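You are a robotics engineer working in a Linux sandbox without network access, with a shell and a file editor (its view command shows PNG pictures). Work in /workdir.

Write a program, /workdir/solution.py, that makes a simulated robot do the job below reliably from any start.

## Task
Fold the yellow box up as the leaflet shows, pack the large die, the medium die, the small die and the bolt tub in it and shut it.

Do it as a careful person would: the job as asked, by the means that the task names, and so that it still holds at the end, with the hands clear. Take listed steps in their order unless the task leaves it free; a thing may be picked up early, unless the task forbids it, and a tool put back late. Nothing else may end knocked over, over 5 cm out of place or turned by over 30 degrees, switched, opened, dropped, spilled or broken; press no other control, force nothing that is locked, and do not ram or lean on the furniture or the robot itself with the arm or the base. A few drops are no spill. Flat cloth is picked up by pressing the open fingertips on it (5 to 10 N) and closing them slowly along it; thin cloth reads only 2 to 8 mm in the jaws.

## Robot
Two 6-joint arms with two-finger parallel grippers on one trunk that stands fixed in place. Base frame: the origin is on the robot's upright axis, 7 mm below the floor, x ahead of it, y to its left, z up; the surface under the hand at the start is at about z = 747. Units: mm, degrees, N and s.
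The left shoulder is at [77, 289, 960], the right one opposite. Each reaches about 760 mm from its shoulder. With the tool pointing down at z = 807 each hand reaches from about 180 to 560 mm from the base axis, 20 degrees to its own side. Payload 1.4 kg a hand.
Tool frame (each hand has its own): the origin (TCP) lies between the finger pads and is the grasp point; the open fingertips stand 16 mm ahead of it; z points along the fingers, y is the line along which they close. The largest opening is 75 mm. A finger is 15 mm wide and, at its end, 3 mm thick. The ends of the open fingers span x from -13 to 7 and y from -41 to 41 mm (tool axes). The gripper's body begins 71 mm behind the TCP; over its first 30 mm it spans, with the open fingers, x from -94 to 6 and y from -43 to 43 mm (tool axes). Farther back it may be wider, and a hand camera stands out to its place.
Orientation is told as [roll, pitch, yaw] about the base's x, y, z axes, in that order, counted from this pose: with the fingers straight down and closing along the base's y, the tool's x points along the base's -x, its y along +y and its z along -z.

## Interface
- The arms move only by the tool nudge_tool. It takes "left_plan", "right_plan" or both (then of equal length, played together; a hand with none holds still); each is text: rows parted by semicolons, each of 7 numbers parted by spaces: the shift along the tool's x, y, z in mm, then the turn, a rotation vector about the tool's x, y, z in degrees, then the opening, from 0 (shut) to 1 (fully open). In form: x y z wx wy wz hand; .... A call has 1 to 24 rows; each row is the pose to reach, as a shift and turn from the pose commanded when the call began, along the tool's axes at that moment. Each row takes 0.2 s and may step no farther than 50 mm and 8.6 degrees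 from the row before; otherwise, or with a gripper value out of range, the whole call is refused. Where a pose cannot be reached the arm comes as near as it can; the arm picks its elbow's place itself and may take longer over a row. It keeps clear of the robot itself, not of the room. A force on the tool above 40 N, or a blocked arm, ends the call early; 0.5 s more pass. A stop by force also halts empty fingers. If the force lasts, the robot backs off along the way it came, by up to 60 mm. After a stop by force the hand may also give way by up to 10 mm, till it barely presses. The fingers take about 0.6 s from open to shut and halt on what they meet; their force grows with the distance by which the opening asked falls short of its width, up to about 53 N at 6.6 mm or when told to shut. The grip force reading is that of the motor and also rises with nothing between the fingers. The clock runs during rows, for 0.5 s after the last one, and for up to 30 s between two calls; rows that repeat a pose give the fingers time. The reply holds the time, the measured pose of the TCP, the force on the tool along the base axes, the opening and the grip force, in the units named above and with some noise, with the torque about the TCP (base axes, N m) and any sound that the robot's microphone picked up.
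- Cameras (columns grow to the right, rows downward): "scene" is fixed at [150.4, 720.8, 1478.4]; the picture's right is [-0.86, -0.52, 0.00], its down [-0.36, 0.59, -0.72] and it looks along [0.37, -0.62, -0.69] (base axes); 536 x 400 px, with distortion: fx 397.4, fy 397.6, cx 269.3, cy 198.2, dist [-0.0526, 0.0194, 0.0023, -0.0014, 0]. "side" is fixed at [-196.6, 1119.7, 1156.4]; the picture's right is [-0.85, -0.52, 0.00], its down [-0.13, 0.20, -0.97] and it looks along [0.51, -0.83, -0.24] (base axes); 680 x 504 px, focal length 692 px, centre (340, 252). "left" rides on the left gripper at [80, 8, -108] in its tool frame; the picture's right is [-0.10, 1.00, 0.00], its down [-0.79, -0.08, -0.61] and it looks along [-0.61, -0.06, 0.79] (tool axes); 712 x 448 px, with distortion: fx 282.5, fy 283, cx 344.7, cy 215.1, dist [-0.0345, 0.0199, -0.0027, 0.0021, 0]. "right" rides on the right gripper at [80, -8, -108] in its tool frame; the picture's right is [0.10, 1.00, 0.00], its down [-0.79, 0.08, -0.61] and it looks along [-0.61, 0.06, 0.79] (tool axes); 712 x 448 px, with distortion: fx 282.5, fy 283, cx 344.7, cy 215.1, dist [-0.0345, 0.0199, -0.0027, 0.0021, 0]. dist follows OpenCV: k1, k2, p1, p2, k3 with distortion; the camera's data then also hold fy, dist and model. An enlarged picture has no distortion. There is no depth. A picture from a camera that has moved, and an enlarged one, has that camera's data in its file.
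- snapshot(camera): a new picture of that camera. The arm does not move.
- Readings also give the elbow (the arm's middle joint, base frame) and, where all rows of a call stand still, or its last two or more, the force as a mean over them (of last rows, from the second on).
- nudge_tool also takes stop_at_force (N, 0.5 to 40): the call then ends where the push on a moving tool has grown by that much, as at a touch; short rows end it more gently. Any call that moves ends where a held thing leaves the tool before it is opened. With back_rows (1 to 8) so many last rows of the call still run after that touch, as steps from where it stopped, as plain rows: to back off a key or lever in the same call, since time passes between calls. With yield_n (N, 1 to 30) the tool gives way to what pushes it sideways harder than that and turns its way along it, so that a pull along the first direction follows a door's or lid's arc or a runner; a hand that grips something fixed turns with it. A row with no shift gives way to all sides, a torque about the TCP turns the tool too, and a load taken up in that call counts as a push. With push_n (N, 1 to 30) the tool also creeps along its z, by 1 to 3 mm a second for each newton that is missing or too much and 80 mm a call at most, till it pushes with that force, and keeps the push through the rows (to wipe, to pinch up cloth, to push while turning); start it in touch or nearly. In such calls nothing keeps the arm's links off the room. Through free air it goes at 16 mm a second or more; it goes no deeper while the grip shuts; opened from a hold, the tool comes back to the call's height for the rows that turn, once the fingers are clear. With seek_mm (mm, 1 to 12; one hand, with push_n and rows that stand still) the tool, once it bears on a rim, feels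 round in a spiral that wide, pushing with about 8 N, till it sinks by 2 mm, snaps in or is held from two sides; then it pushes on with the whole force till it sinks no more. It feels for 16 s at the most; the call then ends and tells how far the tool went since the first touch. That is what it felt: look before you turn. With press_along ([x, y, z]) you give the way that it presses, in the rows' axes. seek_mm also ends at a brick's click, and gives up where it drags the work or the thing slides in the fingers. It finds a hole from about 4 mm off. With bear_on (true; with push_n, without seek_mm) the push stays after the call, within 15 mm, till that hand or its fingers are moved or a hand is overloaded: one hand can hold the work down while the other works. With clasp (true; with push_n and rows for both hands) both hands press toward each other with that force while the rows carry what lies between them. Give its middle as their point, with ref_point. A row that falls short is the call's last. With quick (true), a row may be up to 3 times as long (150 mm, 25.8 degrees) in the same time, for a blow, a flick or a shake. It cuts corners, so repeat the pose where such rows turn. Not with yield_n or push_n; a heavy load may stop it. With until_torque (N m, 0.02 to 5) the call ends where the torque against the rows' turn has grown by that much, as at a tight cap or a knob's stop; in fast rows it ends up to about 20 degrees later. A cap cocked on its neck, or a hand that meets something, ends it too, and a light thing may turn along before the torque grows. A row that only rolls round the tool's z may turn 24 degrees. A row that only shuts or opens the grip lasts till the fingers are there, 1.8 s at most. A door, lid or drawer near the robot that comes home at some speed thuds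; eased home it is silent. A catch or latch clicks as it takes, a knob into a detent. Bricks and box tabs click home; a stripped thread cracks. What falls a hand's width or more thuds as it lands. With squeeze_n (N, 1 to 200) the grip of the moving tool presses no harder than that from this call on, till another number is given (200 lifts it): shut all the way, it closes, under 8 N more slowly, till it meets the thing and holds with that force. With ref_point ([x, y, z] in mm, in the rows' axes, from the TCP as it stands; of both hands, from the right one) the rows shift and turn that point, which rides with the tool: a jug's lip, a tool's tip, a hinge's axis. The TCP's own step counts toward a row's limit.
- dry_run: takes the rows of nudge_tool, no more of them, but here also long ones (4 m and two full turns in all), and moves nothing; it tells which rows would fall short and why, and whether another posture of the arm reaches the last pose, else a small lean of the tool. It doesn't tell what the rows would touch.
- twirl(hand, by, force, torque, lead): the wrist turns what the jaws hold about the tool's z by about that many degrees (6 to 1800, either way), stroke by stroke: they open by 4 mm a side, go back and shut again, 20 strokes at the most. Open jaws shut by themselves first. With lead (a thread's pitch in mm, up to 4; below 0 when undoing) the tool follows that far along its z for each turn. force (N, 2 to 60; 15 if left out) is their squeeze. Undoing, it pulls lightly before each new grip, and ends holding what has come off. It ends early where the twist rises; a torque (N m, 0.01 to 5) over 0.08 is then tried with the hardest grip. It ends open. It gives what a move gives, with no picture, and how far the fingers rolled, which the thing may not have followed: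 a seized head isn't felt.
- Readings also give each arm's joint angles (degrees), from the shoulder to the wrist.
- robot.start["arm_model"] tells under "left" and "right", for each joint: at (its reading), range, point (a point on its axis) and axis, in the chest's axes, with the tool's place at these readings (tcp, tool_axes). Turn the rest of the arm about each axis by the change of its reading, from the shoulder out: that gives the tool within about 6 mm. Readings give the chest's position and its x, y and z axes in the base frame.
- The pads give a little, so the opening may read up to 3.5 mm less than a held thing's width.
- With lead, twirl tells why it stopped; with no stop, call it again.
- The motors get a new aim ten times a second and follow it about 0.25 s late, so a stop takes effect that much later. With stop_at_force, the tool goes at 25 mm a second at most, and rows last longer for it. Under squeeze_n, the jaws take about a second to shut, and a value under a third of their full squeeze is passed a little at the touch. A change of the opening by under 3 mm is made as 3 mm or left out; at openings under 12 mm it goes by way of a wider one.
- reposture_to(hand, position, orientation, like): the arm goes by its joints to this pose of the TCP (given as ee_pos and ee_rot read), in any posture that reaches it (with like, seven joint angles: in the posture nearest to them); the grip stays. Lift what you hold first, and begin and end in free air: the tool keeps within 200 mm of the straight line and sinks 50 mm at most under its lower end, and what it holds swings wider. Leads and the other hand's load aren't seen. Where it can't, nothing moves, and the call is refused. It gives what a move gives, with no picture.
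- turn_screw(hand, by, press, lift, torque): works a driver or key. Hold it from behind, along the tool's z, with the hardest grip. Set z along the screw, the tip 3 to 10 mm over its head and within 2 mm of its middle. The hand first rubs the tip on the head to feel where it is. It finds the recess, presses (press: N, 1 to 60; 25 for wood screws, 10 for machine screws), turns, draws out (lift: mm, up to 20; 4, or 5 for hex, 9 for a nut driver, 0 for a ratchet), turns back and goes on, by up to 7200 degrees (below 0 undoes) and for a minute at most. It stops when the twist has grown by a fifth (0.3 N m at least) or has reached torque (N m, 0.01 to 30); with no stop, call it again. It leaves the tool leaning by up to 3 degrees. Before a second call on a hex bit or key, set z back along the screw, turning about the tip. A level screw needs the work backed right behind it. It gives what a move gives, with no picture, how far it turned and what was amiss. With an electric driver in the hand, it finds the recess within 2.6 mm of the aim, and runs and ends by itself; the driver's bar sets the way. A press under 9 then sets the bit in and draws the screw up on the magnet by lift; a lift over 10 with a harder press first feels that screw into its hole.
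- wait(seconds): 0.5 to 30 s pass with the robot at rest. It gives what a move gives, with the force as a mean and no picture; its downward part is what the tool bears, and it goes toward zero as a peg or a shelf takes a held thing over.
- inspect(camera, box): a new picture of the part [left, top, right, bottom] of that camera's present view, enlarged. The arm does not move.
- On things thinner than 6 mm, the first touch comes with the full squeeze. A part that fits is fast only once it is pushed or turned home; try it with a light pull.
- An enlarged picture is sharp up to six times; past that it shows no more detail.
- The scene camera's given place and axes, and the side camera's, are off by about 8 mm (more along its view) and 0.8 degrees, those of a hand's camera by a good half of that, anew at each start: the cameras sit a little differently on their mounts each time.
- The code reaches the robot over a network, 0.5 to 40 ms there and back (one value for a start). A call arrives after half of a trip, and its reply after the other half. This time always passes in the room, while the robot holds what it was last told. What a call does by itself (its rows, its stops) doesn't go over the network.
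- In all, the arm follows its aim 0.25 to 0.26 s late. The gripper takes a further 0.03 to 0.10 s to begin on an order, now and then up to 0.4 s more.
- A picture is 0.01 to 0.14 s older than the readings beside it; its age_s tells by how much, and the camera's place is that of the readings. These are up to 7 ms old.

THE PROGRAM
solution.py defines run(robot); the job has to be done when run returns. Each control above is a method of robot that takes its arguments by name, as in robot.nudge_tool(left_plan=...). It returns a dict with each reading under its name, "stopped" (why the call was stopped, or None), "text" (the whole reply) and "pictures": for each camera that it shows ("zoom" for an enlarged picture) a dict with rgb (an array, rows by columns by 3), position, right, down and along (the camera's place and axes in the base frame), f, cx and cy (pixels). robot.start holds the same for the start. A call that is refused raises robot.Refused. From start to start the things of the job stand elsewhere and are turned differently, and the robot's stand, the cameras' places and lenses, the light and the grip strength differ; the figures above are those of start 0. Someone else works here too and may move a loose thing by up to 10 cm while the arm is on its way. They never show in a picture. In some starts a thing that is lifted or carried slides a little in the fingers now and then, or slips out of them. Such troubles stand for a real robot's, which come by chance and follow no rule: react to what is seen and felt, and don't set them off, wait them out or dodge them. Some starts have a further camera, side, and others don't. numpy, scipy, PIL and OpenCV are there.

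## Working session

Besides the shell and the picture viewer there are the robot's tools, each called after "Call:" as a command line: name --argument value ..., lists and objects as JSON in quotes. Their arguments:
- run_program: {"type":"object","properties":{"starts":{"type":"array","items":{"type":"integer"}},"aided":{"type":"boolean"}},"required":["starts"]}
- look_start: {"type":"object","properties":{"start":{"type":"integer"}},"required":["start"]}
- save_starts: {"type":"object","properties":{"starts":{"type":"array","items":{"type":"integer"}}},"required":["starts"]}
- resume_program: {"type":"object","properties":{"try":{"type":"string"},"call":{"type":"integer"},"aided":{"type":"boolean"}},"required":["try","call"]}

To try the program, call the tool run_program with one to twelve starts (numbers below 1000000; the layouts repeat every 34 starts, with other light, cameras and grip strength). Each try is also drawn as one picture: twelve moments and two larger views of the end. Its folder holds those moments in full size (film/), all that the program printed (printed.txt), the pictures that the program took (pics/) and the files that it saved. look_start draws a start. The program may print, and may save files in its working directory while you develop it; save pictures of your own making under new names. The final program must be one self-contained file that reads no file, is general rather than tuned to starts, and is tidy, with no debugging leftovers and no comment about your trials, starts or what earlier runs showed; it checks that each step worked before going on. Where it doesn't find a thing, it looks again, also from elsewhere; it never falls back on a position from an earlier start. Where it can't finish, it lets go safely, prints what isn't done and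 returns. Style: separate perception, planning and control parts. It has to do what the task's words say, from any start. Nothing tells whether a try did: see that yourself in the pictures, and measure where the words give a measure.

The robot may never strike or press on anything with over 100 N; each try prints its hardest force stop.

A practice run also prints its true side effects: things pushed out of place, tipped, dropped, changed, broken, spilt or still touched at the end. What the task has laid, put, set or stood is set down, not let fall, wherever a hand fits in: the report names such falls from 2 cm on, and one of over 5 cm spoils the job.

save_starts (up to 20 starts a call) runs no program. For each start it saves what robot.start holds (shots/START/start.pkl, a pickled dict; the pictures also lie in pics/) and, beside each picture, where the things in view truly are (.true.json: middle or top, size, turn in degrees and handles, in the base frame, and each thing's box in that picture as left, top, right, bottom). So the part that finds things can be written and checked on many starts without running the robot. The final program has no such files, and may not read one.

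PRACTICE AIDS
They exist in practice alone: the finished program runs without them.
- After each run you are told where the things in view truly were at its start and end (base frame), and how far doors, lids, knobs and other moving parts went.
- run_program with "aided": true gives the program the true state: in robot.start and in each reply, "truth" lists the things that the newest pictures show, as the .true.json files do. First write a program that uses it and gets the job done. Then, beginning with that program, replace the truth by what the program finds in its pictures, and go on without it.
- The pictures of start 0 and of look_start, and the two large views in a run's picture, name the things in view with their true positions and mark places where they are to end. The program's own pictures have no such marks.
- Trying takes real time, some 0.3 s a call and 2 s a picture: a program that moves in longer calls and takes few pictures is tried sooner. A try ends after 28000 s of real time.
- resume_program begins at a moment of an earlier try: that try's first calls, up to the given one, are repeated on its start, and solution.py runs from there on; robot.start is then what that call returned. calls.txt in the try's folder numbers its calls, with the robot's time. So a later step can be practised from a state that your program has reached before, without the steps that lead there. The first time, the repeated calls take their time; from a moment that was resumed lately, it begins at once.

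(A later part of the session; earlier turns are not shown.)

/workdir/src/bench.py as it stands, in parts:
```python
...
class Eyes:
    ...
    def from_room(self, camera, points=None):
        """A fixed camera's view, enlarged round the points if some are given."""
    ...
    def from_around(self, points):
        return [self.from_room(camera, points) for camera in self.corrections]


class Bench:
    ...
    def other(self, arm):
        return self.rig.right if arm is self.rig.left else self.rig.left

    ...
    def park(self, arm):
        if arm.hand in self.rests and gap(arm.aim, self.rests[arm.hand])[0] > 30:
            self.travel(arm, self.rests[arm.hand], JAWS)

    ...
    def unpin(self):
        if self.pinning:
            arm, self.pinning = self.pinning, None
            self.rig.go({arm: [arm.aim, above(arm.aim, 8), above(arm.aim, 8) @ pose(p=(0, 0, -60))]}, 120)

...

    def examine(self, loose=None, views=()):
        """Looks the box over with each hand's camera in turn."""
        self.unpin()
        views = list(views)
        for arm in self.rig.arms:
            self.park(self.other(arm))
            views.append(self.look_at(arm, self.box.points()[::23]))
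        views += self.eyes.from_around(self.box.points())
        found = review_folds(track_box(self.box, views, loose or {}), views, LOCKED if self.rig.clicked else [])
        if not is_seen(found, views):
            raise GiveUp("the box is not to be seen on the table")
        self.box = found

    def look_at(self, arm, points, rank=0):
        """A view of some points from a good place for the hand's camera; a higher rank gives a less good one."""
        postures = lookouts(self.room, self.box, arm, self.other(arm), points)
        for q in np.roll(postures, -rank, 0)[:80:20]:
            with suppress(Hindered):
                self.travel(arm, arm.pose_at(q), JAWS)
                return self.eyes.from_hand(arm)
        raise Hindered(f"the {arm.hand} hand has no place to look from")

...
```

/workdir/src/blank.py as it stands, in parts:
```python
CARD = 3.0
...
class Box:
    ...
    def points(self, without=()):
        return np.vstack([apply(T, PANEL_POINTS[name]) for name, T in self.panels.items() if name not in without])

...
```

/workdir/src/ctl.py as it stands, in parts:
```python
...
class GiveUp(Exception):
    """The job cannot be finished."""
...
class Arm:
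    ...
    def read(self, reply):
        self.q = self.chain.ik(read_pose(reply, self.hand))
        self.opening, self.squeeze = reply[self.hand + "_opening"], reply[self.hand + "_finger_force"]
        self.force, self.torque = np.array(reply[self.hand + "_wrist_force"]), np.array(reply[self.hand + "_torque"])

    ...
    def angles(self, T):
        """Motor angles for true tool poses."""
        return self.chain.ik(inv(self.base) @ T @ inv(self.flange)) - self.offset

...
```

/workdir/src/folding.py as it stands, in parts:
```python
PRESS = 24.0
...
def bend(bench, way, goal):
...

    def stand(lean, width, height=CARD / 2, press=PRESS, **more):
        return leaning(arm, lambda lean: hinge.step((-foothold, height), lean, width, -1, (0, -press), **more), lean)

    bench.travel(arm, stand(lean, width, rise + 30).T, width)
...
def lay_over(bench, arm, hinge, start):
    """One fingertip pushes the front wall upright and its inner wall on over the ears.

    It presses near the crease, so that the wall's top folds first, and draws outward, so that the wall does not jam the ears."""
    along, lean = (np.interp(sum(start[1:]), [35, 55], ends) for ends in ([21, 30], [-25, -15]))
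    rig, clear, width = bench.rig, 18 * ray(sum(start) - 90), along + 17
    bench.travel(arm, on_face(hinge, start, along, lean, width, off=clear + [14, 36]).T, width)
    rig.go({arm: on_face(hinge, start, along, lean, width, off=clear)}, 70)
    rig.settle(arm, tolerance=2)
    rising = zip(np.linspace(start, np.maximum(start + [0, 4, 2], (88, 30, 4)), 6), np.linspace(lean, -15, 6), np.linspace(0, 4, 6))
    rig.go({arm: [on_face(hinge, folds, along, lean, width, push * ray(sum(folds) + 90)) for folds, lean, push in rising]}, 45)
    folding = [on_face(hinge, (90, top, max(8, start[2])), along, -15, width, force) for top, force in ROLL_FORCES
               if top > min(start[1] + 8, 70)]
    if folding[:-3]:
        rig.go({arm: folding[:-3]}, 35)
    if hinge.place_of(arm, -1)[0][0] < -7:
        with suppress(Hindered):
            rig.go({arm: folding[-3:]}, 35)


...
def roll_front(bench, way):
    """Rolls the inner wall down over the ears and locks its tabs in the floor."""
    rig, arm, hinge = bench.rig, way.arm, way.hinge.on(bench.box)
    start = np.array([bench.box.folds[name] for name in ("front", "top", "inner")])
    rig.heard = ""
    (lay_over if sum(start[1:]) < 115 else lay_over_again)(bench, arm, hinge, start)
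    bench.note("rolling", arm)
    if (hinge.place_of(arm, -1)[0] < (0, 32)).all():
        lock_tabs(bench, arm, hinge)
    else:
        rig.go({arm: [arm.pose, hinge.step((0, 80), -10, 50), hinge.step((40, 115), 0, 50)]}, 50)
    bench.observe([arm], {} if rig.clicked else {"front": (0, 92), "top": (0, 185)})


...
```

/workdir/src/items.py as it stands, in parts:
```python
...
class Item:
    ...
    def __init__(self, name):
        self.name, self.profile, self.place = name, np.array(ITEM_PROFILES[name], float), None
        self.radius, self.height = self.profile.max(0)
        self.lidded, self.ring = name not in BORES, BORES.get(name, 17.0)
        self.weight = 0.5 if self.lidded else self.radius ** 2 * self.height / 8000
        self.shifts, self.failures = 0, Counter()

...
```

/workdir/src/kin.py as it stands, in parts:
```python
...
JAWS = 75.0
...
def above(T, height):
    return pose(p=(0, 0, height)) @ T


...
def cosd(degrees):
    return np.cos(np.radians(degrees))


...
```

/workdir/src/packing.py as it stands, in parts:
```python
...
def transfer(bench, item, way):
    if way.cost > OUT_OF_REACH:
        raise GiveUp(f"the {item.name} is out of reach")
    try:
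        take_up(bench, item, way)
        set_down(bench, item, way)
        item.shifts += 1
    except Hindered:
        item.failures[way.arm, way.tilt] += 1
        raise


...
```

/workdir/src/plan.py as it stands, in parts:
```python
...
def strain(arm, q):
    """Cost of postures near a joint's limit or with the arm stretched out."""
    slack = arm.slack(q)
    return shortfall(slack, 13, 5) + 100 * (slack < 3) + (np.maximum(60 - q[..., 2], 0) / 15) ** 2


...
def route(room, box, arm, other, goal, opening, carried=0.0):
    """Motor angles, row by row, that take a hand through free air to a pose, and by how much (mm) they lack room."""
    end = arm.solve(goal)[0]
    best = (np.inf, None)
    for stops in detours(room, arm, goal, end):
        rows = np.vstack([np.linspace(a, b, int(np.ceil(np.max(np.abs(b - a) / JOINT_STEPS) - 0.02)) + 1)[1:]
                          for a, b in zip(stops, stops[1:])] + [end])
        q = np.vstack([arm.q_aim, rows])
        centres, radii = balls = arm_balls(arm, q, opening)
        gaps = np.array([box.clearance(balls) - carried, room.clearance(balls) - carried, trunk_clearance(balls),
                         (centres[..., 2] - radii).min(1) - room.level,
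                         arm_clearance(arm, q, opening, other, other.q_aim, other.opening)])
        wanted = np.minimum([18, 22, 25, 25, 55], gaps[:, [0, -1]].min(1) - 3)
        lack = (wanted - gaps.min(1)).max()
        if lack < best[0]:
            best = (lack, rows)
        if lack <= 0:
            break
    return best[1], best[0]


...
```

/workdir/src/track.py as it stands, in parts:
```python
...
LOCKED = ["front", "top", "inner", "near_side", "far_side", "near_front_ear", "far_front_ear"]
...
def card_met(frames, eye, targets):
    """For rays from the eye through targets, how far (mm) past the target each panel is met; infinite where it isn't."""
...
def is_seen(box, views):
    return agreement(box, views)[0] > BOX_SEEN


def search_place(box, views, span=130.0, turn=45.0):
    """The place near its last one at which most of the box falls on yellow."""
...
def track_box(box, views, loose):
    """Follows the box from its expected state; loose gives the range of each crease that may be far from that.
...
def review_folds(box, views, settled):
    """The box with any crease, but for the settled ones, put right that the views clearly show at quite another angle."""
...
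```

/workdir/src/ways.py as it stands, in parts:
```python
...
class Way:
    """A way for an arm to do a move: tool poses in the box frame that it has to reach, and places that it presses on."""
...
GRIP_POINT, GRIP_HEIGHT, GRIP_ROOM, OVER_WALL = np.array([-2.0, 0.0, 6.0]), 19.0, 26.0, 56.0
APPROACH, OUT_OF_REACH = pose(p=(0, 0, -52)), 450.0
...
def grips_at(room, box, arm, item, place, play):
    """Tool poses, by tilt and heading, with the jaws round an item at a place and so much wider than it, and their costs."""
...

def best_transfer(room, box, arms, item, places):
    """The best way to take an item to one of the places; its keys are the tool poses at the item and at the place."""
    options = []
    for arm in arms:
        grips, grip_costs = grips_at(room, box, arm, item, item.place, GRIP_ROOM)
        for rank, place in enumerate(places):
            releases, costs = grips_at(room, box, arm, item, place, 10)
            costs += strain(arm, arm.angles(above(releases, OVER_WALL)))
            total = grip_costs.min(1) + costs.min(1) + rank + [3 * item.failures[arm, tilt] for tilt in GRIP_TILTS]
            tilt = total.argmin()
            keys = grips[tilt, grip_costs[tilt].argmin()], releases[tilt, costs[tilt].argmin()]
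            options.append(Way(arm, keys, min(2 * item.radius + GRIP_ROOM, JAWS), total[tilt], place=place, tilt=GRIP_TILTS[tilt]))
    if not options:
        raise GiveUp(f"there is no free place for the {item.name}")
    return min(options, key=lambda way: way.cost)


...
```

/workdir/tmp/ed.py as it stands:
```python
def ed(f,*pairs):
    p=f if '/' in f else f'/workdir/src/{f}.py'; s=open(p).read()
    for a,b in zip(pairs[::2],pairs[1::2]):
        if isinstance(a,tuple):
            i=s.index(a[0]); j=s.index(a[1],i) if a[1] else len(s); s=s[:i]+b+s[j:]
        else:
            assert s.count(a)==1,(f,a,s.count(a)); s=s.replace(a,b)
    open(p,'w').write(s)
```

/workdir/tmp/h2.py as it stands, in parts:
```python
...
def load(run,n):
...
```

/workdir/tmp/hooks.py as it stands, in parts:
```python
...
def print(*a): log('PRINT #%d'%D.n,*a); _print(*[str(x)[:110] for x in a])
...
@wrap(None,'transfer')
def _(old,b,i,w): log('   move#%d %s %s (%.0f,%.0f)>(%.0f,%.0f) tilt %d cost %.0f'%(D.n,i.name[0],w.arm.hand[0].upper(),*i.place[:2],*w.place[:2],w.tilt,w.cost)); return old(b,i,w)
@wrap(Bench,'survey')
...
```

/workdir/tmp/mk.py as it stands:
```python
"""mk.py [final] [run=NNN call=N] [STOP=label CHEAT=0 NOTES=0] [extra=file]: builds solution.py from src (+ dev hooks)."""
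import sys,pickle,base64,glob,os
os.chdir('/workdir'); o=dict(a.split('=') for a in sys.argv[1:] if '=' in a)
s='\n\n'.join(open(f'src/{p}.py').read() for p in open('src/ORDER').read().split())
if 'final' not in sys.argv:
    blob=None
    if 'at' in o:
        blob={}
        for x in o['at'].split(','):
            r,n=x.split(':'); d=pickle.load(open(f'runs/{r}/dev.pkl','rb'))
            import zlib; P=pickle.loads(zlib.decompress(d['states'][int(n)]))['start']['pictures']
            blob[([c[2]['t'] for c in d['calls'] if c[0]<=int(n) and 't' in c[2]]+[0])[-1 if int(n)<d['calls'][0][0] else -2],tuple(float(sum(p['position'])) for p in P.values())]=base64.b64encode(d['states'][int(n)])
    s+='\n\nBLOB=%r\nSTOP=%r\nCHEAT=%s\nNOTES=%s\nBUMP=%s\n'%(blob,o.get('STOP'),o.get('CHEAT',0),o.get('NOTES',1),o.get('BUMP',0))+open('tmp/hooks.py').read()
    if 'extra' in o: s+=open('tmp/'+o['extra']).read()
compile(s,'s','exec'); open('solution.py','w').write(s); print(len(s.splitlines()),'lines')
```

```bash
cd /workdir && cat > tmp/e.py <<'EOF'
exec(open('tmp/ed.py').read())
ed('plan','''        wanted = np.minimum([18, 22, 25, 25, 55], gaps[:, [0, -1]].min(1) - 3)
        lack = (wanted - gaps.min(1)).max()
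''','''        from_ends = np.linalg.norm(centres[:, 0] - centres[[0, -1], None, 0], axis=-1)
        gain = np.multiply.outer([0.25, 0.25, 0, 0, 0], np.maximum(from_ends - 30, 0))
        wanted = np.minimum([[18], [22], [25], [25], [55]], (gaps[:, [0, -1], None] - 3 + gain).min(1))
        lack = (wanted - gaps).max()
''','''to a pose, and by how much (mm) they lack room."""''','''to a pose, and by how much (mm) they lack room.

    Near a cramped start or goal, no more room is asked for than there is at that place."""''')
ed('bench',('    def examine(','    def look_at'),'''    def examine(self, loose=None, views=()):
        """Looks the box over with each hand's camera in turn, and again from other places till they show it."""
        self.unpin()
        views = list(views)
        for rank in (0, 9, 33):
            for arm in self.rig.arms:
                self.park(self.other(arm))
                views.append(self.look_at(arm, self.box.points()[::23], rank))
            views += self.eyes.from_around(self.box.points())
            found = review_folds(track_box(self.box, views, loose or {}), views, LOCKED if self.rig.clicked else [])
            if is_seen(found, views):
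                self.box = found
                return
            self.park(self.rig.right)
            self.box, views = search_place(self.box, views[:2] + [self.eyes.from_room(camera) for camera in self.eyes.corrections]), []
        raise GiveUp("the box is not to be seen on the table")

''')
ed('items','self.shifts, self.failures = 0, Counter()','self.shifts, self.failures = 0, []')
ed('packing','item.failures[way.arm, way.tilt] += 1','item.failures.append(way)')
ed('ways',('def best_transfer','    if not options'),'''def doubts(box, arm, item, grips):
    """Cost of grips that come with the card between the hand's camera and the item, or are like those that have failed."""
    cameras = (grips @ APPROACH @ arm.mount)[..., :3, 3]
    screened = (card_met(np.array(list(box.panels.values())), item.place + [0, 0, 10], cameras.reshape(-1, 3)) < 0).any(1)
    failed = sum((grips * way.keys[0])[..., :3, :3].sum((-1, -2)) > 1 + 2 * cosd(18) for way in item.failures if way.arm is arm)
    return 25 * screened.reshape(cameras.shape[:-1]) + 3.0 ** failed - 1


def best_transfer(room, box, arms, item, places):
    """The best way to take an item to one of the places; its keys are the tool poses at the item and at the place."""
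    options = []
    for arm in arms:
        grips, grip_costs = grips_at(room, box, arm, item, item.place, GRIP_ROOM)
        grip_costs += doubts(box, arm, item, grips)
        for rank, place in enumerate(places):
            releases, costs = grips_at(room, box, arm, item, place, 10)
            costs += strain(arm, arm.angles(above(releases, OVER_WALL)))
            total = grip_costs.min(1) + costs.min(1) + rank
            tilt = total.argmin()
            keys = grips[tilt, grip_costs[tilt].argmin()], releases[tilt, costs[tilt].argmin()]
            options.append(Way(arm, keys, min(2 * item.radius + GRIP_ROOM, JAWS), total[tilt], place=place))
''')
ed('folding','''    along, lean = (np.interp(sum(start[1:]), [35, 55], ends) for ends in ([21, 30], [-25, -15]))
''','''    along, lean = (np.interp(sum(start[1:]), [35, 55, 60, 66], values) for values in ([21, 30, 30, 38], [-25, -15, -15, -15]))
''','''    start = np.array([bench.box.folds[name] for name in ("front", "top", "inner")])
''','''    top = min(0.92 * bench.box.folds["roll"], 50)
    start = np.array([bench.box.folds["front"], top, bench.box.folds["roll"] - top])
''','''    def stand(lean, width, height=CARD / 2, press=PRESS, **more):
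        return''','''    def stand(lean, width, height=CARD / 2, press=PRESS, **more):
        press *= np.interp(lean, (22, 35), (1, 0.86))
        return''')
ed('tmp/hooks.py',"*w.place[:2],w.tilt,w.cost)","*w.place[:2],np.degrees(np.arccos(min(1,-w.keys[0][2,2])))+.5,w.cost)")
EOF
python tmp/e.py; grep -n "Counter" src/*; grep -v "find#" runs/144_start79/dev.txt | grep -n "pack\|move#" | head -20; python -c "
import pickle
for r in ('144_start79','144_start90'): print(sorted(pickle.load(open(f'runs/{r}/dev.pkl','rb'))['states']))"; tail -22 runs/144_start90/dev.txt | cut -c1-200
```

```text
src/kin.py:2:from collections import Counter
40:   move#312 s R (408,-122)>(414,-228) tilt 0 cost 0
116:   move#818 l L (506,-82)>(378,-162) tilt -30 cost 5
120:   move#844 b R (468,-172)>(486,-192) tilt -30 cost 5
123:   move#870 m L (612,-61)>(522,-132) tilt -50 cost 13
128:   move#902 m L (611,-61)>(522,-132) tilt -50 cost 16
133:   move#935 m L (611,-61)>(522,-132) tilt -50 cost 19
139:   move#968 m L (612,-61)>(522,-132) tilt -50 cost 22
144:   move#1002 m L (612,-62)>(522,-132) tilt -50 cost 25
149:   move#1033 m L (611,-61)>(522,-132) tilt -50 cost 28
154:   move#1064 m L (612,-62)>(522,-132) tilt -50 cost 31
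159:   move#1096 m L (612,-61)>(522,-132) tilt -50 cost 34
164:   move#1129 m L (612,-61)>(522,-132) tilt -50 cost 37
169:   move#1160 m L (612,-62)>(522,-132) tilt -50 cost 40
174:   move#1193 m L (612,-61)>(522,-132) tilt -50 cost 43
179:   move#1224 m L (612,-61)>(522,-132) tilt -50 cost 46
185:   move#1257 m L (611,-61)>(522,-132) tilt -50 cost 49
190:   move#1288 m L (612,-62)>(522,-132) tilt -50 cost 52
195:   move#1320 m L (611,-61)>(522,-132) tilt -50 cost 55
200:   move#1352 m L (612,-61)>(522,-132) tilt -50 cost 58
205:   move#1387 m L (611,-61)>(522,-132) tilt -50 cost 61
[100, 115, 125, 134, 145, 154, 171, 181, 191, 215, 225, 235, 245, 252, 270, 284, 301, 327, 348, 367, 387, 409, 435, 452, 460, 480, 507, 531, 545, 572, 614, 631, 640, 650, 661, 679, 693, 706, 720, 736, 747, 758, 770, 779, 799, 810, 837, 864, 895, 928, 961, 995, 1027, 1057, 1089, 1122, 1153, 1186, 1217, 1250, 1281, 1313, 1345, 1380, 1413, 1446, 1479, 1513, 1546, 1578, 1610]
[56, 76, 86, 96, 117, 128, 140, 154, 166, 179, 190, 197, 212, 227, 240, 260, 278, 304, 319, 326, 344, 359, 375, 393, 439, 457, 467, 499, 516, 535, 549, 563, 582, 593, 599, 618, 639]
  see#599 (384,89,-8)  agree 0.88/579
  examined#599 front=90 top=90 inner=90 flap=57 ns=90 nfe=90 nbe=91 nw=95 fs=90 ffe=90 fbe=91 fw=97
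#599 t=1338/1410 lid l (0, 1, 0) pin [-45. -10.] tilt 10
   settle#603 r [5.3, 6.0, 1.4]
  see#605 (384,88,-8)  agree 0.85/217
   lifted#613 tip [  1.7 156.5 180.6] dev [ 1.7  3.  -2.7] op 2.4 back=52 lid=11 flap=35
  see#617 (384,89,-8) back=18 lid=0 flap=48 agree 0.70/344
   find#621 1 ['s1', 'm118', 'l196', 'b2']
   find#623 2 ['s4', 'l11', 'b3']
   find#625 3 ['m3', 's4', 'l11', 'b3']
   find#628 4 ['s4', 'm3', 'l11', 'b5']
   find#630 5 ['s4', 'l4', 'm3', 'b3']
#630 t=1405 carry l to (460,40,20)
  see#639 (459,39,20)  agree 0.71/305
#639 t=1457/1624 back l (0, 1, 0) pin [-45. -10.] tilt 20
  see#647 (459,39,20)  agree 0.66/170
   pushed#650 tip [ -1.1  46.4 145.4] dev [-1.1  5.8 -4.4] op 0.0 lid=15 flap=53
  see#654 (459,38,20) back=34 lid=5 agree 0.79/106 TRUE lid=0 SEEN lid=5
  see#663 (529,-64,27) back=23 lid=9 agree 0.21/141 moved 124/7 TRUE back=32 lid=-0 SEEN back=23 lid=9 POSE OFF 27.2/0.0 tilt 2
  examined#663 front=90 top=90 inner=90 back=23 lid=9 flap=52 ns=90 nfe=90 nbe=92 nw=95 fs=90 ffe=90 fbe=92 fw=97
PRINT #663 Not done: the box is not to be seen on the table
END #668 t=1541 wall 1718
```

```bash
cd /workdir && cat > tmp/e.py <<'EOF'
exec(open('tmp/ed.py').read())
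ed('bench','views[:2] + [self','views + [self')
ed('kin','from collections import Counter\n','')
EOF
python tmp/e.py; python tmp/mk.py at=144_start79:864,144_start90:639 NOTES=0
```

```text
2686 lines
```

Call:
resume_program --try "144_start79" --call 864 --aided true

```text
start 79: the program ran to its end; ended at 4456 s after 859 calls; force stops 0; side effects: none; picture: runs/145_start79/film.png
truly, at the start (base frame, mm): yellow box middle [326.0, 104.0, 744.0], turned 50.0 degrees; large die middle [511.0, -81.0, 759.0], turned 87.0 degrees; yellow box inside top [325.0, 105.0, 746.0], turned 50.0 degrees; medium die middle [616.0, -60.0, 758.0], turned -134.0 degrees; small die middle [412.0, -118.0, 757.0], turned 33.0 degrees; bolt tub middle [475.0, -171.0, 758.0], turned -154.0 degrees; yellow box back wall middle [252.0, 165.0, 744.0], turned to -0.0 degrees (shut 90.0, open 0.0); yellow box front wall middle [400.0, 43.0, 744.0], turned to -0.0 degrees (shut 90.0, open 0.0); yellow box left side middle [256.0, 19.0, 744.0], turned to 0.0 degrees (shut 90.0, open 0.0); yellow box left front ear middle [331.0, -43.0, 744.0], turned to -0.0 degrees (shut 90.0, open 0.0); yellow box right side middle [396.0, 189.0, 744.0], turned to 0.0 degrees (shut 90.0, open 0.0); yellow box wall top middle [421.0, 26.0, 744.0], turned to -0.0 degrees (shut 90.0, open 0.0); yellow box left back ear middle [182.0, 80.0, 744.0], turned to 0.0 degrees (shut 90.0, open 0.0); yellow box right back ear middle [323.0, 250.0, 744.0], turned to 0.0 degrees (shut 90.0, open 0.0); yellow box right front ear middle [472.0, 127.0, 744.0], turned to -0.0 degrees (shut 90.0, open 0.0); yellow box inner wall middle [442.0, 9.0, 744.0], turned to 0.0 degrees (shut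 90.0, open 0.0)
truly, at the end (base frame, mm): yellow box middle [348.0, 82.0, 744.0], turned 30.0 degrees; large die middle [302.0, 82.0, 762.0], turned -33.0 degrees; yellow box inside top [347.0, 84.0, 746.0], turned 30.0 degrees; medium die middle [616.0, -60.0, 758.0], turned -134.0 degrees; small die middle [416.0, -226.0, 757.0], turned 12.0 degrees; bolt tub middle [482.0, -192.0, 758.0], turned -154.0 degrees; yellow box lid flap middle [237.0, 275.0, 866.0], turned to 52.8 degrees (shut 90.0, open 0.0); yellow box right lid wing middle [341.0, 261.0, 826.0], turned to 88.3 degrees (shut 90.0, open 0.0); yellow box lid middle [265.0, 226.0, 809.0], turned to -0.2 degrees (shut 90.0, open 0.0); yellow box left lid wing middle [199.0, 180.0, 825.0], turned to 94.6 degrees (shut 90.0, open 0.0); caddy middle [5.0, 512.0, 756.0], turned -52.0 degrees; yellow box back wall middle [302.0, 162.0, 758.0], turned to 34.4 degrees (shut 90.0, open 0.0); yellow box right back ear middle [366.0, 171.0, 769.0], turned to 89.9 degrees (shut 90.0, open 0.0); yellow box wall top middle [382.0, 23.0, 792.0], turned to 89.8 degrees (shut 90.0, open 0.0); yellow box left back ear middle [263.0, 112.0, 768.0], turned to 90.9 degrees (shut 90.0, open 0.0); yellow box left front ear middle [333.0, -5.0, 768.0], turned to 89.6 degrees (shut 90.0, open 0.0)
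truly, parts that move: yellow box back wall turns from 90 (shut) to 0 (open) degrees: -0 at the start, -4.1 to 90.5 on the way, 34.4 at the end; yellow box front wall turns from 90 (shut) to 0 (open) degrees: -0 at the start, -6.4 to 90.8 on the way, 89.4 at the end; yellow box left side turns from 90 (shut) to 0 (open) degrees: 0 at the start, 0 to 148.9 on the way, 90.8 at the end; yellow box left front ear turns from 90 (shut) to 0 (open) degrees: -0 at the start, -33.7 to 162.2 on the way, 89.6 at the end; yellow box right side turns from 90 (shut) to 0 (open) degrees: 0 at the start, 0 to 148.1 on the way, 89.4 at the end; yellow box wall top turns from 90 (shut) to 0 (open) degrees: -0 at the start, -0.3 to 97.1 on the way, 89.8 at the end; yellow box left back ear turns from 90 (shut) to 0 (open) degrees: 0 at the start, -33.7 to 165.8 on the way, 90.9 at the end; yellow box right back ear turns from 90 (shut) to 0 (open) degrees: 0 at the start, -30.8 to 163.6 on the way, 89.9 at the end
Trying again: the right hand has no free way
Trying again: the right hand has no free way
Trying again: the medium die is not where it was
Trying again: the medium die is not where it was
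Trying again: the medium die is not where it was
Trying again: the medium die is not where it was
Trying again: the medium die is not where it was
Trying again: the medium die is not where it was
Trying again: the medium die is not where it was
Trying again: the medium die is not where it was
Trying again: the medium die is not where it was
Trying again: the medium die is not where it was
Trying again: the medium die is not where it was
Trying again: the medium die is not where it was
Trying again: the medium die is not where it was
Trying again: the medium die is not where it was
Trying again: the medium die is not where it was
Trying again: the right hand has no free way
Trying again: the right hand has no free way
Trying again: the right hand has no free way
Trying again: the right hand has no free way
Trying again: the right hand has no free way
Trying again: the right hand has no free way
Trying again: the right hand has no free way
Trying again: the right hand has no free way
Trying again: the right hand has no free way
Trying again: the right hand has no free way
Trying again: the right hand has no free way
Trying again: the right hand has no free way
Trying again: the right hand has no free way
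Trying again: the right hand has no free way
Trying again: the right hand has no free way
Trying again: the right hand has no free way
Trying again: the right hand has no free way
Trying again: the right hand has no free way
Trying again: the right hand has no free way
Trying again: the right hand has no free way
Trying again: the right hand has no free way
Trying again: the right hand has no free way
Trying again: the right hand has no free way
Not done: the box is not packed
```

Call:
resume_program --try "144_start90" --call 639 --aided true

```text
start 90: the program ran to its end; ended at 1740 s after 148 calls; force stops 1, the hardest at 45 N; side effects: none; picture: runs/146_start90/film.png
truly, at the start (base frame, mm): yellow box middle [458.0, 153.0, 739.0], turned 13.0 degrees; large die middle [408.0, -153.0, 754.0], turned -39.0 degrees; yellow box inside top [458.0, 154.0, 741.0], turned 13.0 degrees; medium die middle [317.0, -71.0, 753.0], turned -149.0 degrees; small die middle [611.0, -111.0, 752.0], turned 111.0 degrees; bolt tub middle [477.0, -81.0, 753.0], turned -51.0 degrees; yellow box left side middle [350.0, 127.0, 739.0], turned to 0.0 degrees (shut 90.0, open 0.0); yellow box left back ear middle [329.0, 220.0, 739.0], turned to 0.0 degrees (shut 90.0, open 0.0); yellow box left front ear middle [373.0, 32.0, 739.0], turned to -0.0 degrees (shut 90.0, open 0.0); yellow box left lid wing middle [317.0, 314.0, 739.0], turned to 0.0 degrees (shut 90.0, open 0.0); yellow box back wall middle [436.0, 246.0, 739.0], turned to -0.0 degrees (shut 90.0, open 0.0); yellow box front wall middle [480.0, 59.0, 739.0], turned to -0.0 degrees (shut 90.0, open 0.0); yellow box inner wall middle [493.0, 7.0, 739.0], turned to 0.0 degrees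 (shut 90.0, open 0.0); yellow box lid middle [415.0, 334.0, 739.0], turned to -0.0 degrees (shut 90.0, open 0.0); yellow box wall top middle [486.0, 33.0, 739.0], turned to -0.0 degrees (shut 90.0, open 0.0); yellow box right side middle [566.0, 178.0, 739.0], turned to 0.0 degrees (shut 90.0, open 0.0)
truly, at the end (base frame, mm): yellow box middle [354.0, 58.0, 739.0], turned 0.0 degrees; large die middle [314.0, 84.0, 757.0], turned -88.0 degrees; yellow box inside top [354.0, 60.0, 741.0], turned 0.0 degrees; medium die middle [391.0, 89.0, 756.0], turned 111.0 degrees; small die middle [389.0, 33.0, 755.0], turned 170.0 degrees; bolt tub middle [318.0, 30.0, 756.0], turned 39.0 degrees; caddy middle [384.0, 690.0, 751.0], turned -84.0 degrees; yellow box back wall middle [355.0, 131.0, 763.0], turned to 87.7 degrees (shut 90.0, open 0.0); yellow box right back ear middle [414.0, 126.0, 763.0], turned to 90.0 degrees (shut 90.0, open 0.0); yellow box left back ear middle [295.0, 127.0, 763.0], turned to 90.0 degrees (shut 90.0, open 0.0); yellow box lid middle [354.0, 65.0, 784.0], turned to 95.1 degrees (shut 90.0, open 0.0); yellow box right lid wing middle [434.0, 62.0, 766.0], turned to 97.3 degrees (shut 90.0, open 0.0); yellow box right side middle [441.0, 57.0, 763.0], turned to 89.7 degrees (shut 90.0, open 0.0); yellow box left lid wing middle [273.0, 63.0, 766.0], turned to 93.8 degrees (shut 90.0, open 0.0); yellow box left front ear middle [296.0, -10.0, 763.0], turned to 89.6 degrees (shut 90.0, open 0.0); yellow box wall top middle [354.0, -11.0, 787.0], turned to 90.5 degrees (shut 90.0, open 0.0)
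truly, parts that move: yellow box left side turns from 90 (shut) to 0 (open) degrees: 0 at the start, 0 to 141.5 on the way, 89.7 at the end; yellow box left back ear turns from 90 (shut) to 0 (open) degrees: 0 at the start, -15.3 to 164.5 on the way, 90 at the end; yellow box left front ear turns from 90 (shut) to 0 (open) degrees: -0 at the start, -15.3 to 163.8 on the way, 89.6 at the end; yellow box left lid wing turns from 90 (shut) to 0 (open) degrees: 0 at the start, 0 to 161.4 on the way, 93.8 at the end; yellow box back wall turns from 90 (shut) to 0 (open) degrees: -0 at the start, -1.2 to 90.6 on the way, 87.7 at the end; yellow box front wall turns from 90 (shut) to 0 (open) degrees: -0 at the start, -7.2 to 90.8 on the way, 89.4 at the end; yellow box inner wall turns from 90 (shut) to 0 (open) degrees: 0 at the start, 0 to 111 on the way, 88.6 at the end; yellow box lid turns from 90 (shut) to 0 (open) degrees: -0 at the start, -0.6 to 95.1 on the way, 95.1 at the end
The box is folded, packed and shut.
```

```bash
cd /workdir; for r in runs/145* runs/146*; do echo $r; grep -v "find#" $r/dev.txt | cut -c1-150 | head -70; done
```

```text
runs/145_start79
  see#865 (453,15,40)  agree 0.80/167
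PRINT #865 Trying again: the right hand has no free way
PRINT #869 Trying again: the right hand has no free way
  see#883 (453,15,40)  agree 0.77/679
  examined#883 front=90 top=90 inner=90 flap=54 ns=90 nfe=90 nbe=91 nw=98 fs=90 ffe=90 fbe=92 fw=86
   move#899 l R (378,-158)>(378,-162) tilt 0 cost 0
   spot#904 large die shift [0. 2. 0.] like 0.95 err 3
   spot#915 large die shift [-4. -1.] like 0.95 err 4
   move#923 m L (612,-61)>(522,-132) tilt 50 cost 25
   spot#929 medium die shift [ 17.4 -17.1  -1.4] like 0.48 err 25
PRINT #929 Trying again: the medium die is not where it was
  see#941 (453,15,40)  agree 0.81/734
  examined#941 front=90 top=90 inner=90 flap=53 ns=90 nfe=90 nbe=91 nw=98 fs=90 ffe=90 fbe=92 fw=87
   move#957 m L (612,-61)>(522,-132) tilt 50 cost 28
   settle#965 l [6.1, 6.1, 4.4, 4.6, 4.0]
   spot#966 medium die shift [ 2.3 -0.9 -1.1] like 0.28 err 3
PRINT #966 Trying again: the medium die is not where it was
  see#978 (453,15,40)  agree 0.79/700
  examined#978 front=90 top=90 inner=90 flap=54 ns=90 nfe=90 nbe=92 nw=98 fs=90 ffe=90 fbe=92 fw=86
   move#994 m L (611,-61)>(522,-132) tilt 50 cost 36
   spot#1001 medium die shift [ 11.4 -12.4  -0.9] like 0.38 err 17
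PRINT #1001 Trying again: the medium die is not where it was
  see#1013 (453,15,40)  agree 0.79/701
  examined#1013 front=90 top=90 inner=90 flap=54 ns=90 nfe=90 nbe=91 nw=98 fs=90 ffe=90 fbe=92 fw=85
   move#1029 m L (612,-61)>(522,-132) tilt 50 cost 38
   spot#1038 medium die shift [-34. -34.   0.] like 0.00 err 49
PRINT #1038 Trying again: the medium die is not where it was
  see#1050 (453,15,40)  agree 0.82/739
  examined#1050 front=90 top=90 inner=90 flap=53 ns=90 nfe=90 nbe=91 nw=98 fs=90 ffe=90 fbe=92 fw=86
   move#1066 m L (612,-61)>(522,-132) tilt 50 cost 40
   spot#1075 medium die shift [-34. -34.   0.] like 0.00 err 49
PRINT #1075 Trying again: the medium die is not where it was
  see#1087 (453,15,40)  agree 0.79/704
  examined#1087 front=90 top=90 inner=90 flap=54 ns=90 nfe=90 nbe=91 nw=98 fs=90 ffe=90 fbe=92 fw=86
   move#1103 m L (612,-61)>(522,-132) tilt 50 cost 42
   spot#1111 medium die shift [-34. -34.   0.] like 0.00 err 49
PRINT #1111 Trying again: the medium die is not where it was
  see#1123 (453,15,40)  agree 0.79/698
  examined#1123 front=90 top=90 inner=90 flap=54 ns=90 nfe=90 nbe=91 nw=98 fs=90 ffe=90 fbe=92 fw=85
   move#1139 m L (611,-61)>(522,-132) tilt 50 cost 43
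   spot#1148 medium die shift [-34. -34.   0.] like 0.00 err 50
PRINT #1148 Trying again: the medium die is not where it was
  see#1160 (453,15,40)  agree 0.81/737
  examined#1160 front=90 top=90 inner=90 flap=53 ns=90 nfe=90 nbe=92 nw=98 fs=90 ffe=90 fbe=92 fw=86
   move#1176 m L (611,-61)>(522,-132) tilt 50 cost 46
   spot#1182 medium die shift [-34. -34.   0.] like 0.00 err 50
PRINT #1182 Trying again: the medium die is not where it was
  see#1194 (453,15,40)  agree 0.81/738
  examined#1194 front=90 top=90 inner=90 flap=53 ns=90 nfe=90 nbe=92 nw=98 fs=90 ffe=90 fbe=92 fw=86
   move#1210 m L (612,-61)>(522,-132) tilt 50 cost 50
   settle#1216 l [6.6, 6.6, 2.5]
   spot#1217 medium die shift [ 28.9 -19.   -0.4] like 0.00 err 35
PRINT #1217 Trying again: the medium die is not where it was
  see#1229 (453,15,40)  agree 0.81/740
  examined#1229 front=90 top=90 inner=90 flap=53 ns=90 nfe=90 nbe=92 nw=98 fs=90 ffe=90 fbe=92 fw=86
   move#1245 m L (612,-61)>(522,-132) tilt 50 cost 52
   spot#1252 medium die shift [ 6.8 -8.6 -1.5] like 0.37 err 12
PRINT #1252 Trying again: the medium die is not where it was
  see#1264 (453,15,40)  agree 0.82/747
  examined#1264 front=90 top=90 inner=90 flap=53 ns=90 nfe=90 nbe=92 nw=98 fs=90 ffe=90 fbe=92 fw=87
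   move#1280 m L (611,-62)>(522,-132) tilt 50 cost 64
   spot#1288 medium die shift [-34. -34.   0.] like 0.00 err 50
PRINT #1288 Trying again: the medium die is not where it was
  see#1300 (453,15,40)  agree 0.79/703
  examined#1300 front=90 top=90 inner=90 flap=54 ns=90 nfe=90 nbe=92 nw=98 fs=90 ffe=90 fbe=92 fw=86
   move#1316 m L (612,-61)>(522,-132) tilt 50 cost 68
   spot#1324 medium die shift [ 7.5 -2.   0. ] like 0.00 err 8
PRINT #1324 Trying again: the medium die is not where it was
  see#1336 (453,15,40)  agree 0.82/740
  examined#1336 front=90 top=90 inner=90 flap=53 ns=90 nfe=90 nbe=92 nw=98 fs=90 ffe=90 fbe=92 fw=86
runs/146_start90
  see#640 (459,38,20)  agree 0.78/251
#640 t=1457/1150 back l (0, 1, 0) pin [-45. -10.] tilt 20
  see#649 (459,39,20)  agree 0.79/203
   pushed#652 tip [ -2.   45.2 145.6] dev [-2.   4.9 -4.1] op 0.0
  see#655 (459,38,20) back=36 lid=4 agree 0.77/92
  see#665 (459,38,20) back=36 lid=4 agree 0.85/609
  examined#665 front=90 top=90 inner=90 back=36 lid=4 flap=52 ns=90 nfe=90 nbe=91 nw=97 fs=90 ffe=90 fbe=93 fw=98
#665 t=1516 pack -
#671 t=1537 carry r to (355,60,0)
  see#680 (357,63,0)  agree 0.83/349
#680 t=1556 pack -
   move#680 l R (410,-150)>(320,91) tilt 0 cost 1
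   spot#683 large die shift [-0.7 -0.4 -1.8] like 0.93 err 5
   spot#695 large die shift [-1.5 -5. ] like 0.95 err 2
  see#697 (357,62,0)  agree 0.74/266
#697 t=1581 pack -
   move#697 m L (320,-70)>(394,90) tilt 0 cost 0
   spot#703 medium die shift [2.6 3.5 1.8] like 0.93 err 2
   spot#714 medium die shift [-0.5  4. ] like 0.94 err 2
  see#716 (357,63,0)  agree 0.84/356
#716 t=1612 pack -
   move#716 s R (613,-106)>(394,41) tilt 30 cost 5
   spot#722 small die shift [ 4.5 -1.3 -3.6] like 0.95 err 3
   spot#736 small die shift [-1. -2.] like 0.56 err 1
  see#738 (358,62,0)  agree 0.85/328
#738 t=1646 pack -
   move#738 b R (480,-78)>(321,40) tilt 10 cost 1
   spot#741 bolt tub shift [ 1.1 -0.4 -1.6] like 0.95 err 3
   spot#758 bolt tub shift [-0.5 -3.5] like 0.91 err 5
  see#760 (357,63,0)  agree 0.85/342
#760 t=1676 pack -
  see#766 (357,63,0)  agree 0.82/274
#766 t=1687 shut -
  see#775 (357,63,0) lid=66 agree 0.60/230
   tucked#777 tip [ -0.7 -51.8  65.1] dev [-0.7 -6.4 -3.2] op 0.0
   lowered#778 tip [ -0.1 -16.7  64.2] dev [-0.1  3.4 -2.2] op 0.0
   home#780 tip [ -0.6 -20.6  48.7] dev [-0.6  6.2  2.2] op 0.0
  see#785 (357,62,0) back=87 lid=93 agree 0.79/433
PRINT #785 The box is folded, packed and shut.
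END #787 t=1740 wall 1378
```

```bash
cd /workdir && grep -v "find#" runs/145_start79/dev.txt | cut -c1-130 | sed -n '70,105p'; grep -v "find#" runs/144_start79/dev.txt | cut -c1-130 | sed -n '104,126p'; cat tmp/h2.py
```

```text
  examined#1336 front=90 top=90 inner=90 flap=53 ns=90 nfe=90 nbe=92 nw=98 fs=90 ffe=90 fbe=92 fw=86
   move#1352 m L (611,-61)>(522,-132) tilt 50 cost 108
   spot#1360 medium die shift [ 5.4 -4.4 -1. ] like 0.34 err 7
PRINT #1360 Trying again: the medium die is not where it was
  see#1372 (453,15,40)  agree 0.83/744
  examined#1372 front=90 top=90 inner=90 flap=53 ns=90 nfe=90 nbe=92 nw=98 fs=90 ffe=90 fbe=92 fw=86
   move#1388 m L (611,-61)>(522,-132) tilt 50 cost 118
   spot#1394 medium die shift [-34. -34.   0.] like 0.00 err 50
PRINT #1394 Trying again: the medium die is not where it was
  see#1406 (453,15,40)  agree 0.83/748
  examined#1406 front=90 top=90 inner=90 flap=53 ns=90 nfe=90 nbe=92 nw=98 fs=90 ffe=90 fbe=92 fw=87
#1422 t=3712 carry r to (460,-60,30)
   settle#1430 r [6.3, 5.9, 2.2]
  see#1433 (459,-58,30)  agree 0.84/397
#1433 t=3736/2650 lid l (40, 1, -24) pin [-45. -10.] tilt 20
  see#1439 (459,-58,30)  agree 0.90/246
   lifted#1445 tip [ 38.3 157.5 180.5] dev [-1.7  7.  -4.9] op 2.3
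  see#1448 (460,-58,30) back=19 lid=-2 flap=49 agree 0.92/406
   move#1459 l R (374,-161)>(264,-42) tilt 0 cost 17
   spot#1462 large die shift [ 0.7 -0.9 -1.8] like 0.94 err 3
   spot#1478 large die shift [-2.5 -2.5] like 0.95 err 2
#1486 t=3879 carry r to (430,-60,30)
   settle#1495 r [6.5, 6.6, 4.0, 1.0]
  see#1498 (424,-50,29)  agree 0.92/435 moved 11/1
#1506 t=3934/2882 back l (-35, 1, 12) pin [-45. -10.] tilt 20
  see#1510 (424,-50,29)  agree 0.92/275
   pushed#1513 tip [-38.2  49.7 146.4] dev [-3.2  6.3 -5.5] op 0.0
  see#1516 (424,-50,29) back=34 lid=5 agree 0.89/356 TRUE lid=0 SEEN lid=5
#1517 t=3977 pack -
#1527 t=4007 carry r to (340,80,30)
  see#1536 (344,81,30)  agree 0.86/324 TRUE nbe=91 SEEN nbe=85
#1536 t=4032 pack -
   move#1544 l R (260,-42)>(298,87) tilt 0 cost 4
   spot#1547 large die shift [ 0.5 -1.5  0. ] like 0.94 err 1
   settle#1552 r [4.2, 8.0, 7.0, 2.6, 4.8]
   spot#1564 large die shift [ 2.5 -9. ] like 0.85 err 4
#747 t=1697/1753 flap l (-40, 1, 20) 
  see#758 (452,15,40) flap=53 agree 0.84/347 TRUE fw=88 SEEN fw=96
#758 t=1718/1771 near_wing l (200, -1, -20) 
  see#770 (452,15,40) nw=26 agree 0.80/337 TRUE fw=88 SEEN fw=93
#770 t=1751/1797 near_wing l (200, -1, -20) 
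  see#779 (453,15,40) nw=70 agree 0.82/348
#779 t=1769/1814 near_wing l (200, -1, -20) 
  see#790 (453,15,40) nw=98 agree 0.71/299
  see#799 (453,15,40) nw=96 agree 0.76/968
  examined#799 front=90 top=90 inner=90 flap=52 ns=90 nfe=90 nbe=92 nw=96 fs=90 ffe=90 fbe=92 fw=88
  see#810 (453,15,40)  agree 0.74/655
  examined#810 front=90 top=90 inner=90 flap=53 ns=90 nfe=90 nbe=91 nw=98 fs=90 ffe=90 fbe=92 fw=87
   move#818 l L (506,-82)>(378,-162) tilt -30 cost 5
   spot#823 large die shift [ 0.9 -8.4  3.2] like 0.79 err 9
   settle#833 l [6.3, 3.4, 4.4, 5.8, 5.4]
   spot#837 large die shift [ 4.5 -9. ] like 0.90 err 15
   move#844 b R (468,-172)>(486,-192) tilt -30 cost 5
   spot#850 bolt tub shift [ 5.2 -3.5 -1.1] like 0.83 err 4
   spot#864 bolt tub shift [-8.  -1.5] like 0.90 err 1
   move#870 m L (612,-61)>(522,-132) tilt -50 cost 13
   spot#877 medium die shift [-34. -34.   0.] like 0.00 err 49
PRINT #877 Trying again: the medium die is not where it was
  see#888 (453,15,40)  agree 0.78/686
"""h2.py RUN call: loads a checkpoint as bench b (offline)"""
exec(open('/workdir/tmp/lib.py').read()); import zlib,time
def load(run,n):
    d=pickle.load(open(glob.glob(f'/workdir/runs/{run}/dev.pkl')[0],'rb')); S=pickle.loads(zlib.decompress(d['states'][n])); st=S['start']
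    for p in st['pictures'].values(): p['rgb']=np.zeros(p['rgb'],np.uint8)
    b=Bench(type('R',(),dict(start=st)))
    for a,x in zip(b.rig.arms,S['arms']): x.pop('chain'); a.__dict__.update(x)
    b.room=Room(*S['room'][0]); b.room.items=[Item(n) for n in ITEM_PROFILES]
    for i,x in zip(b.room.items,S['room'][1]): i.place=x['place']
    b.box=Box(*S['box']); b.rests=S['rests']; b.eyes.corrections=S['corr']; return b,d
```

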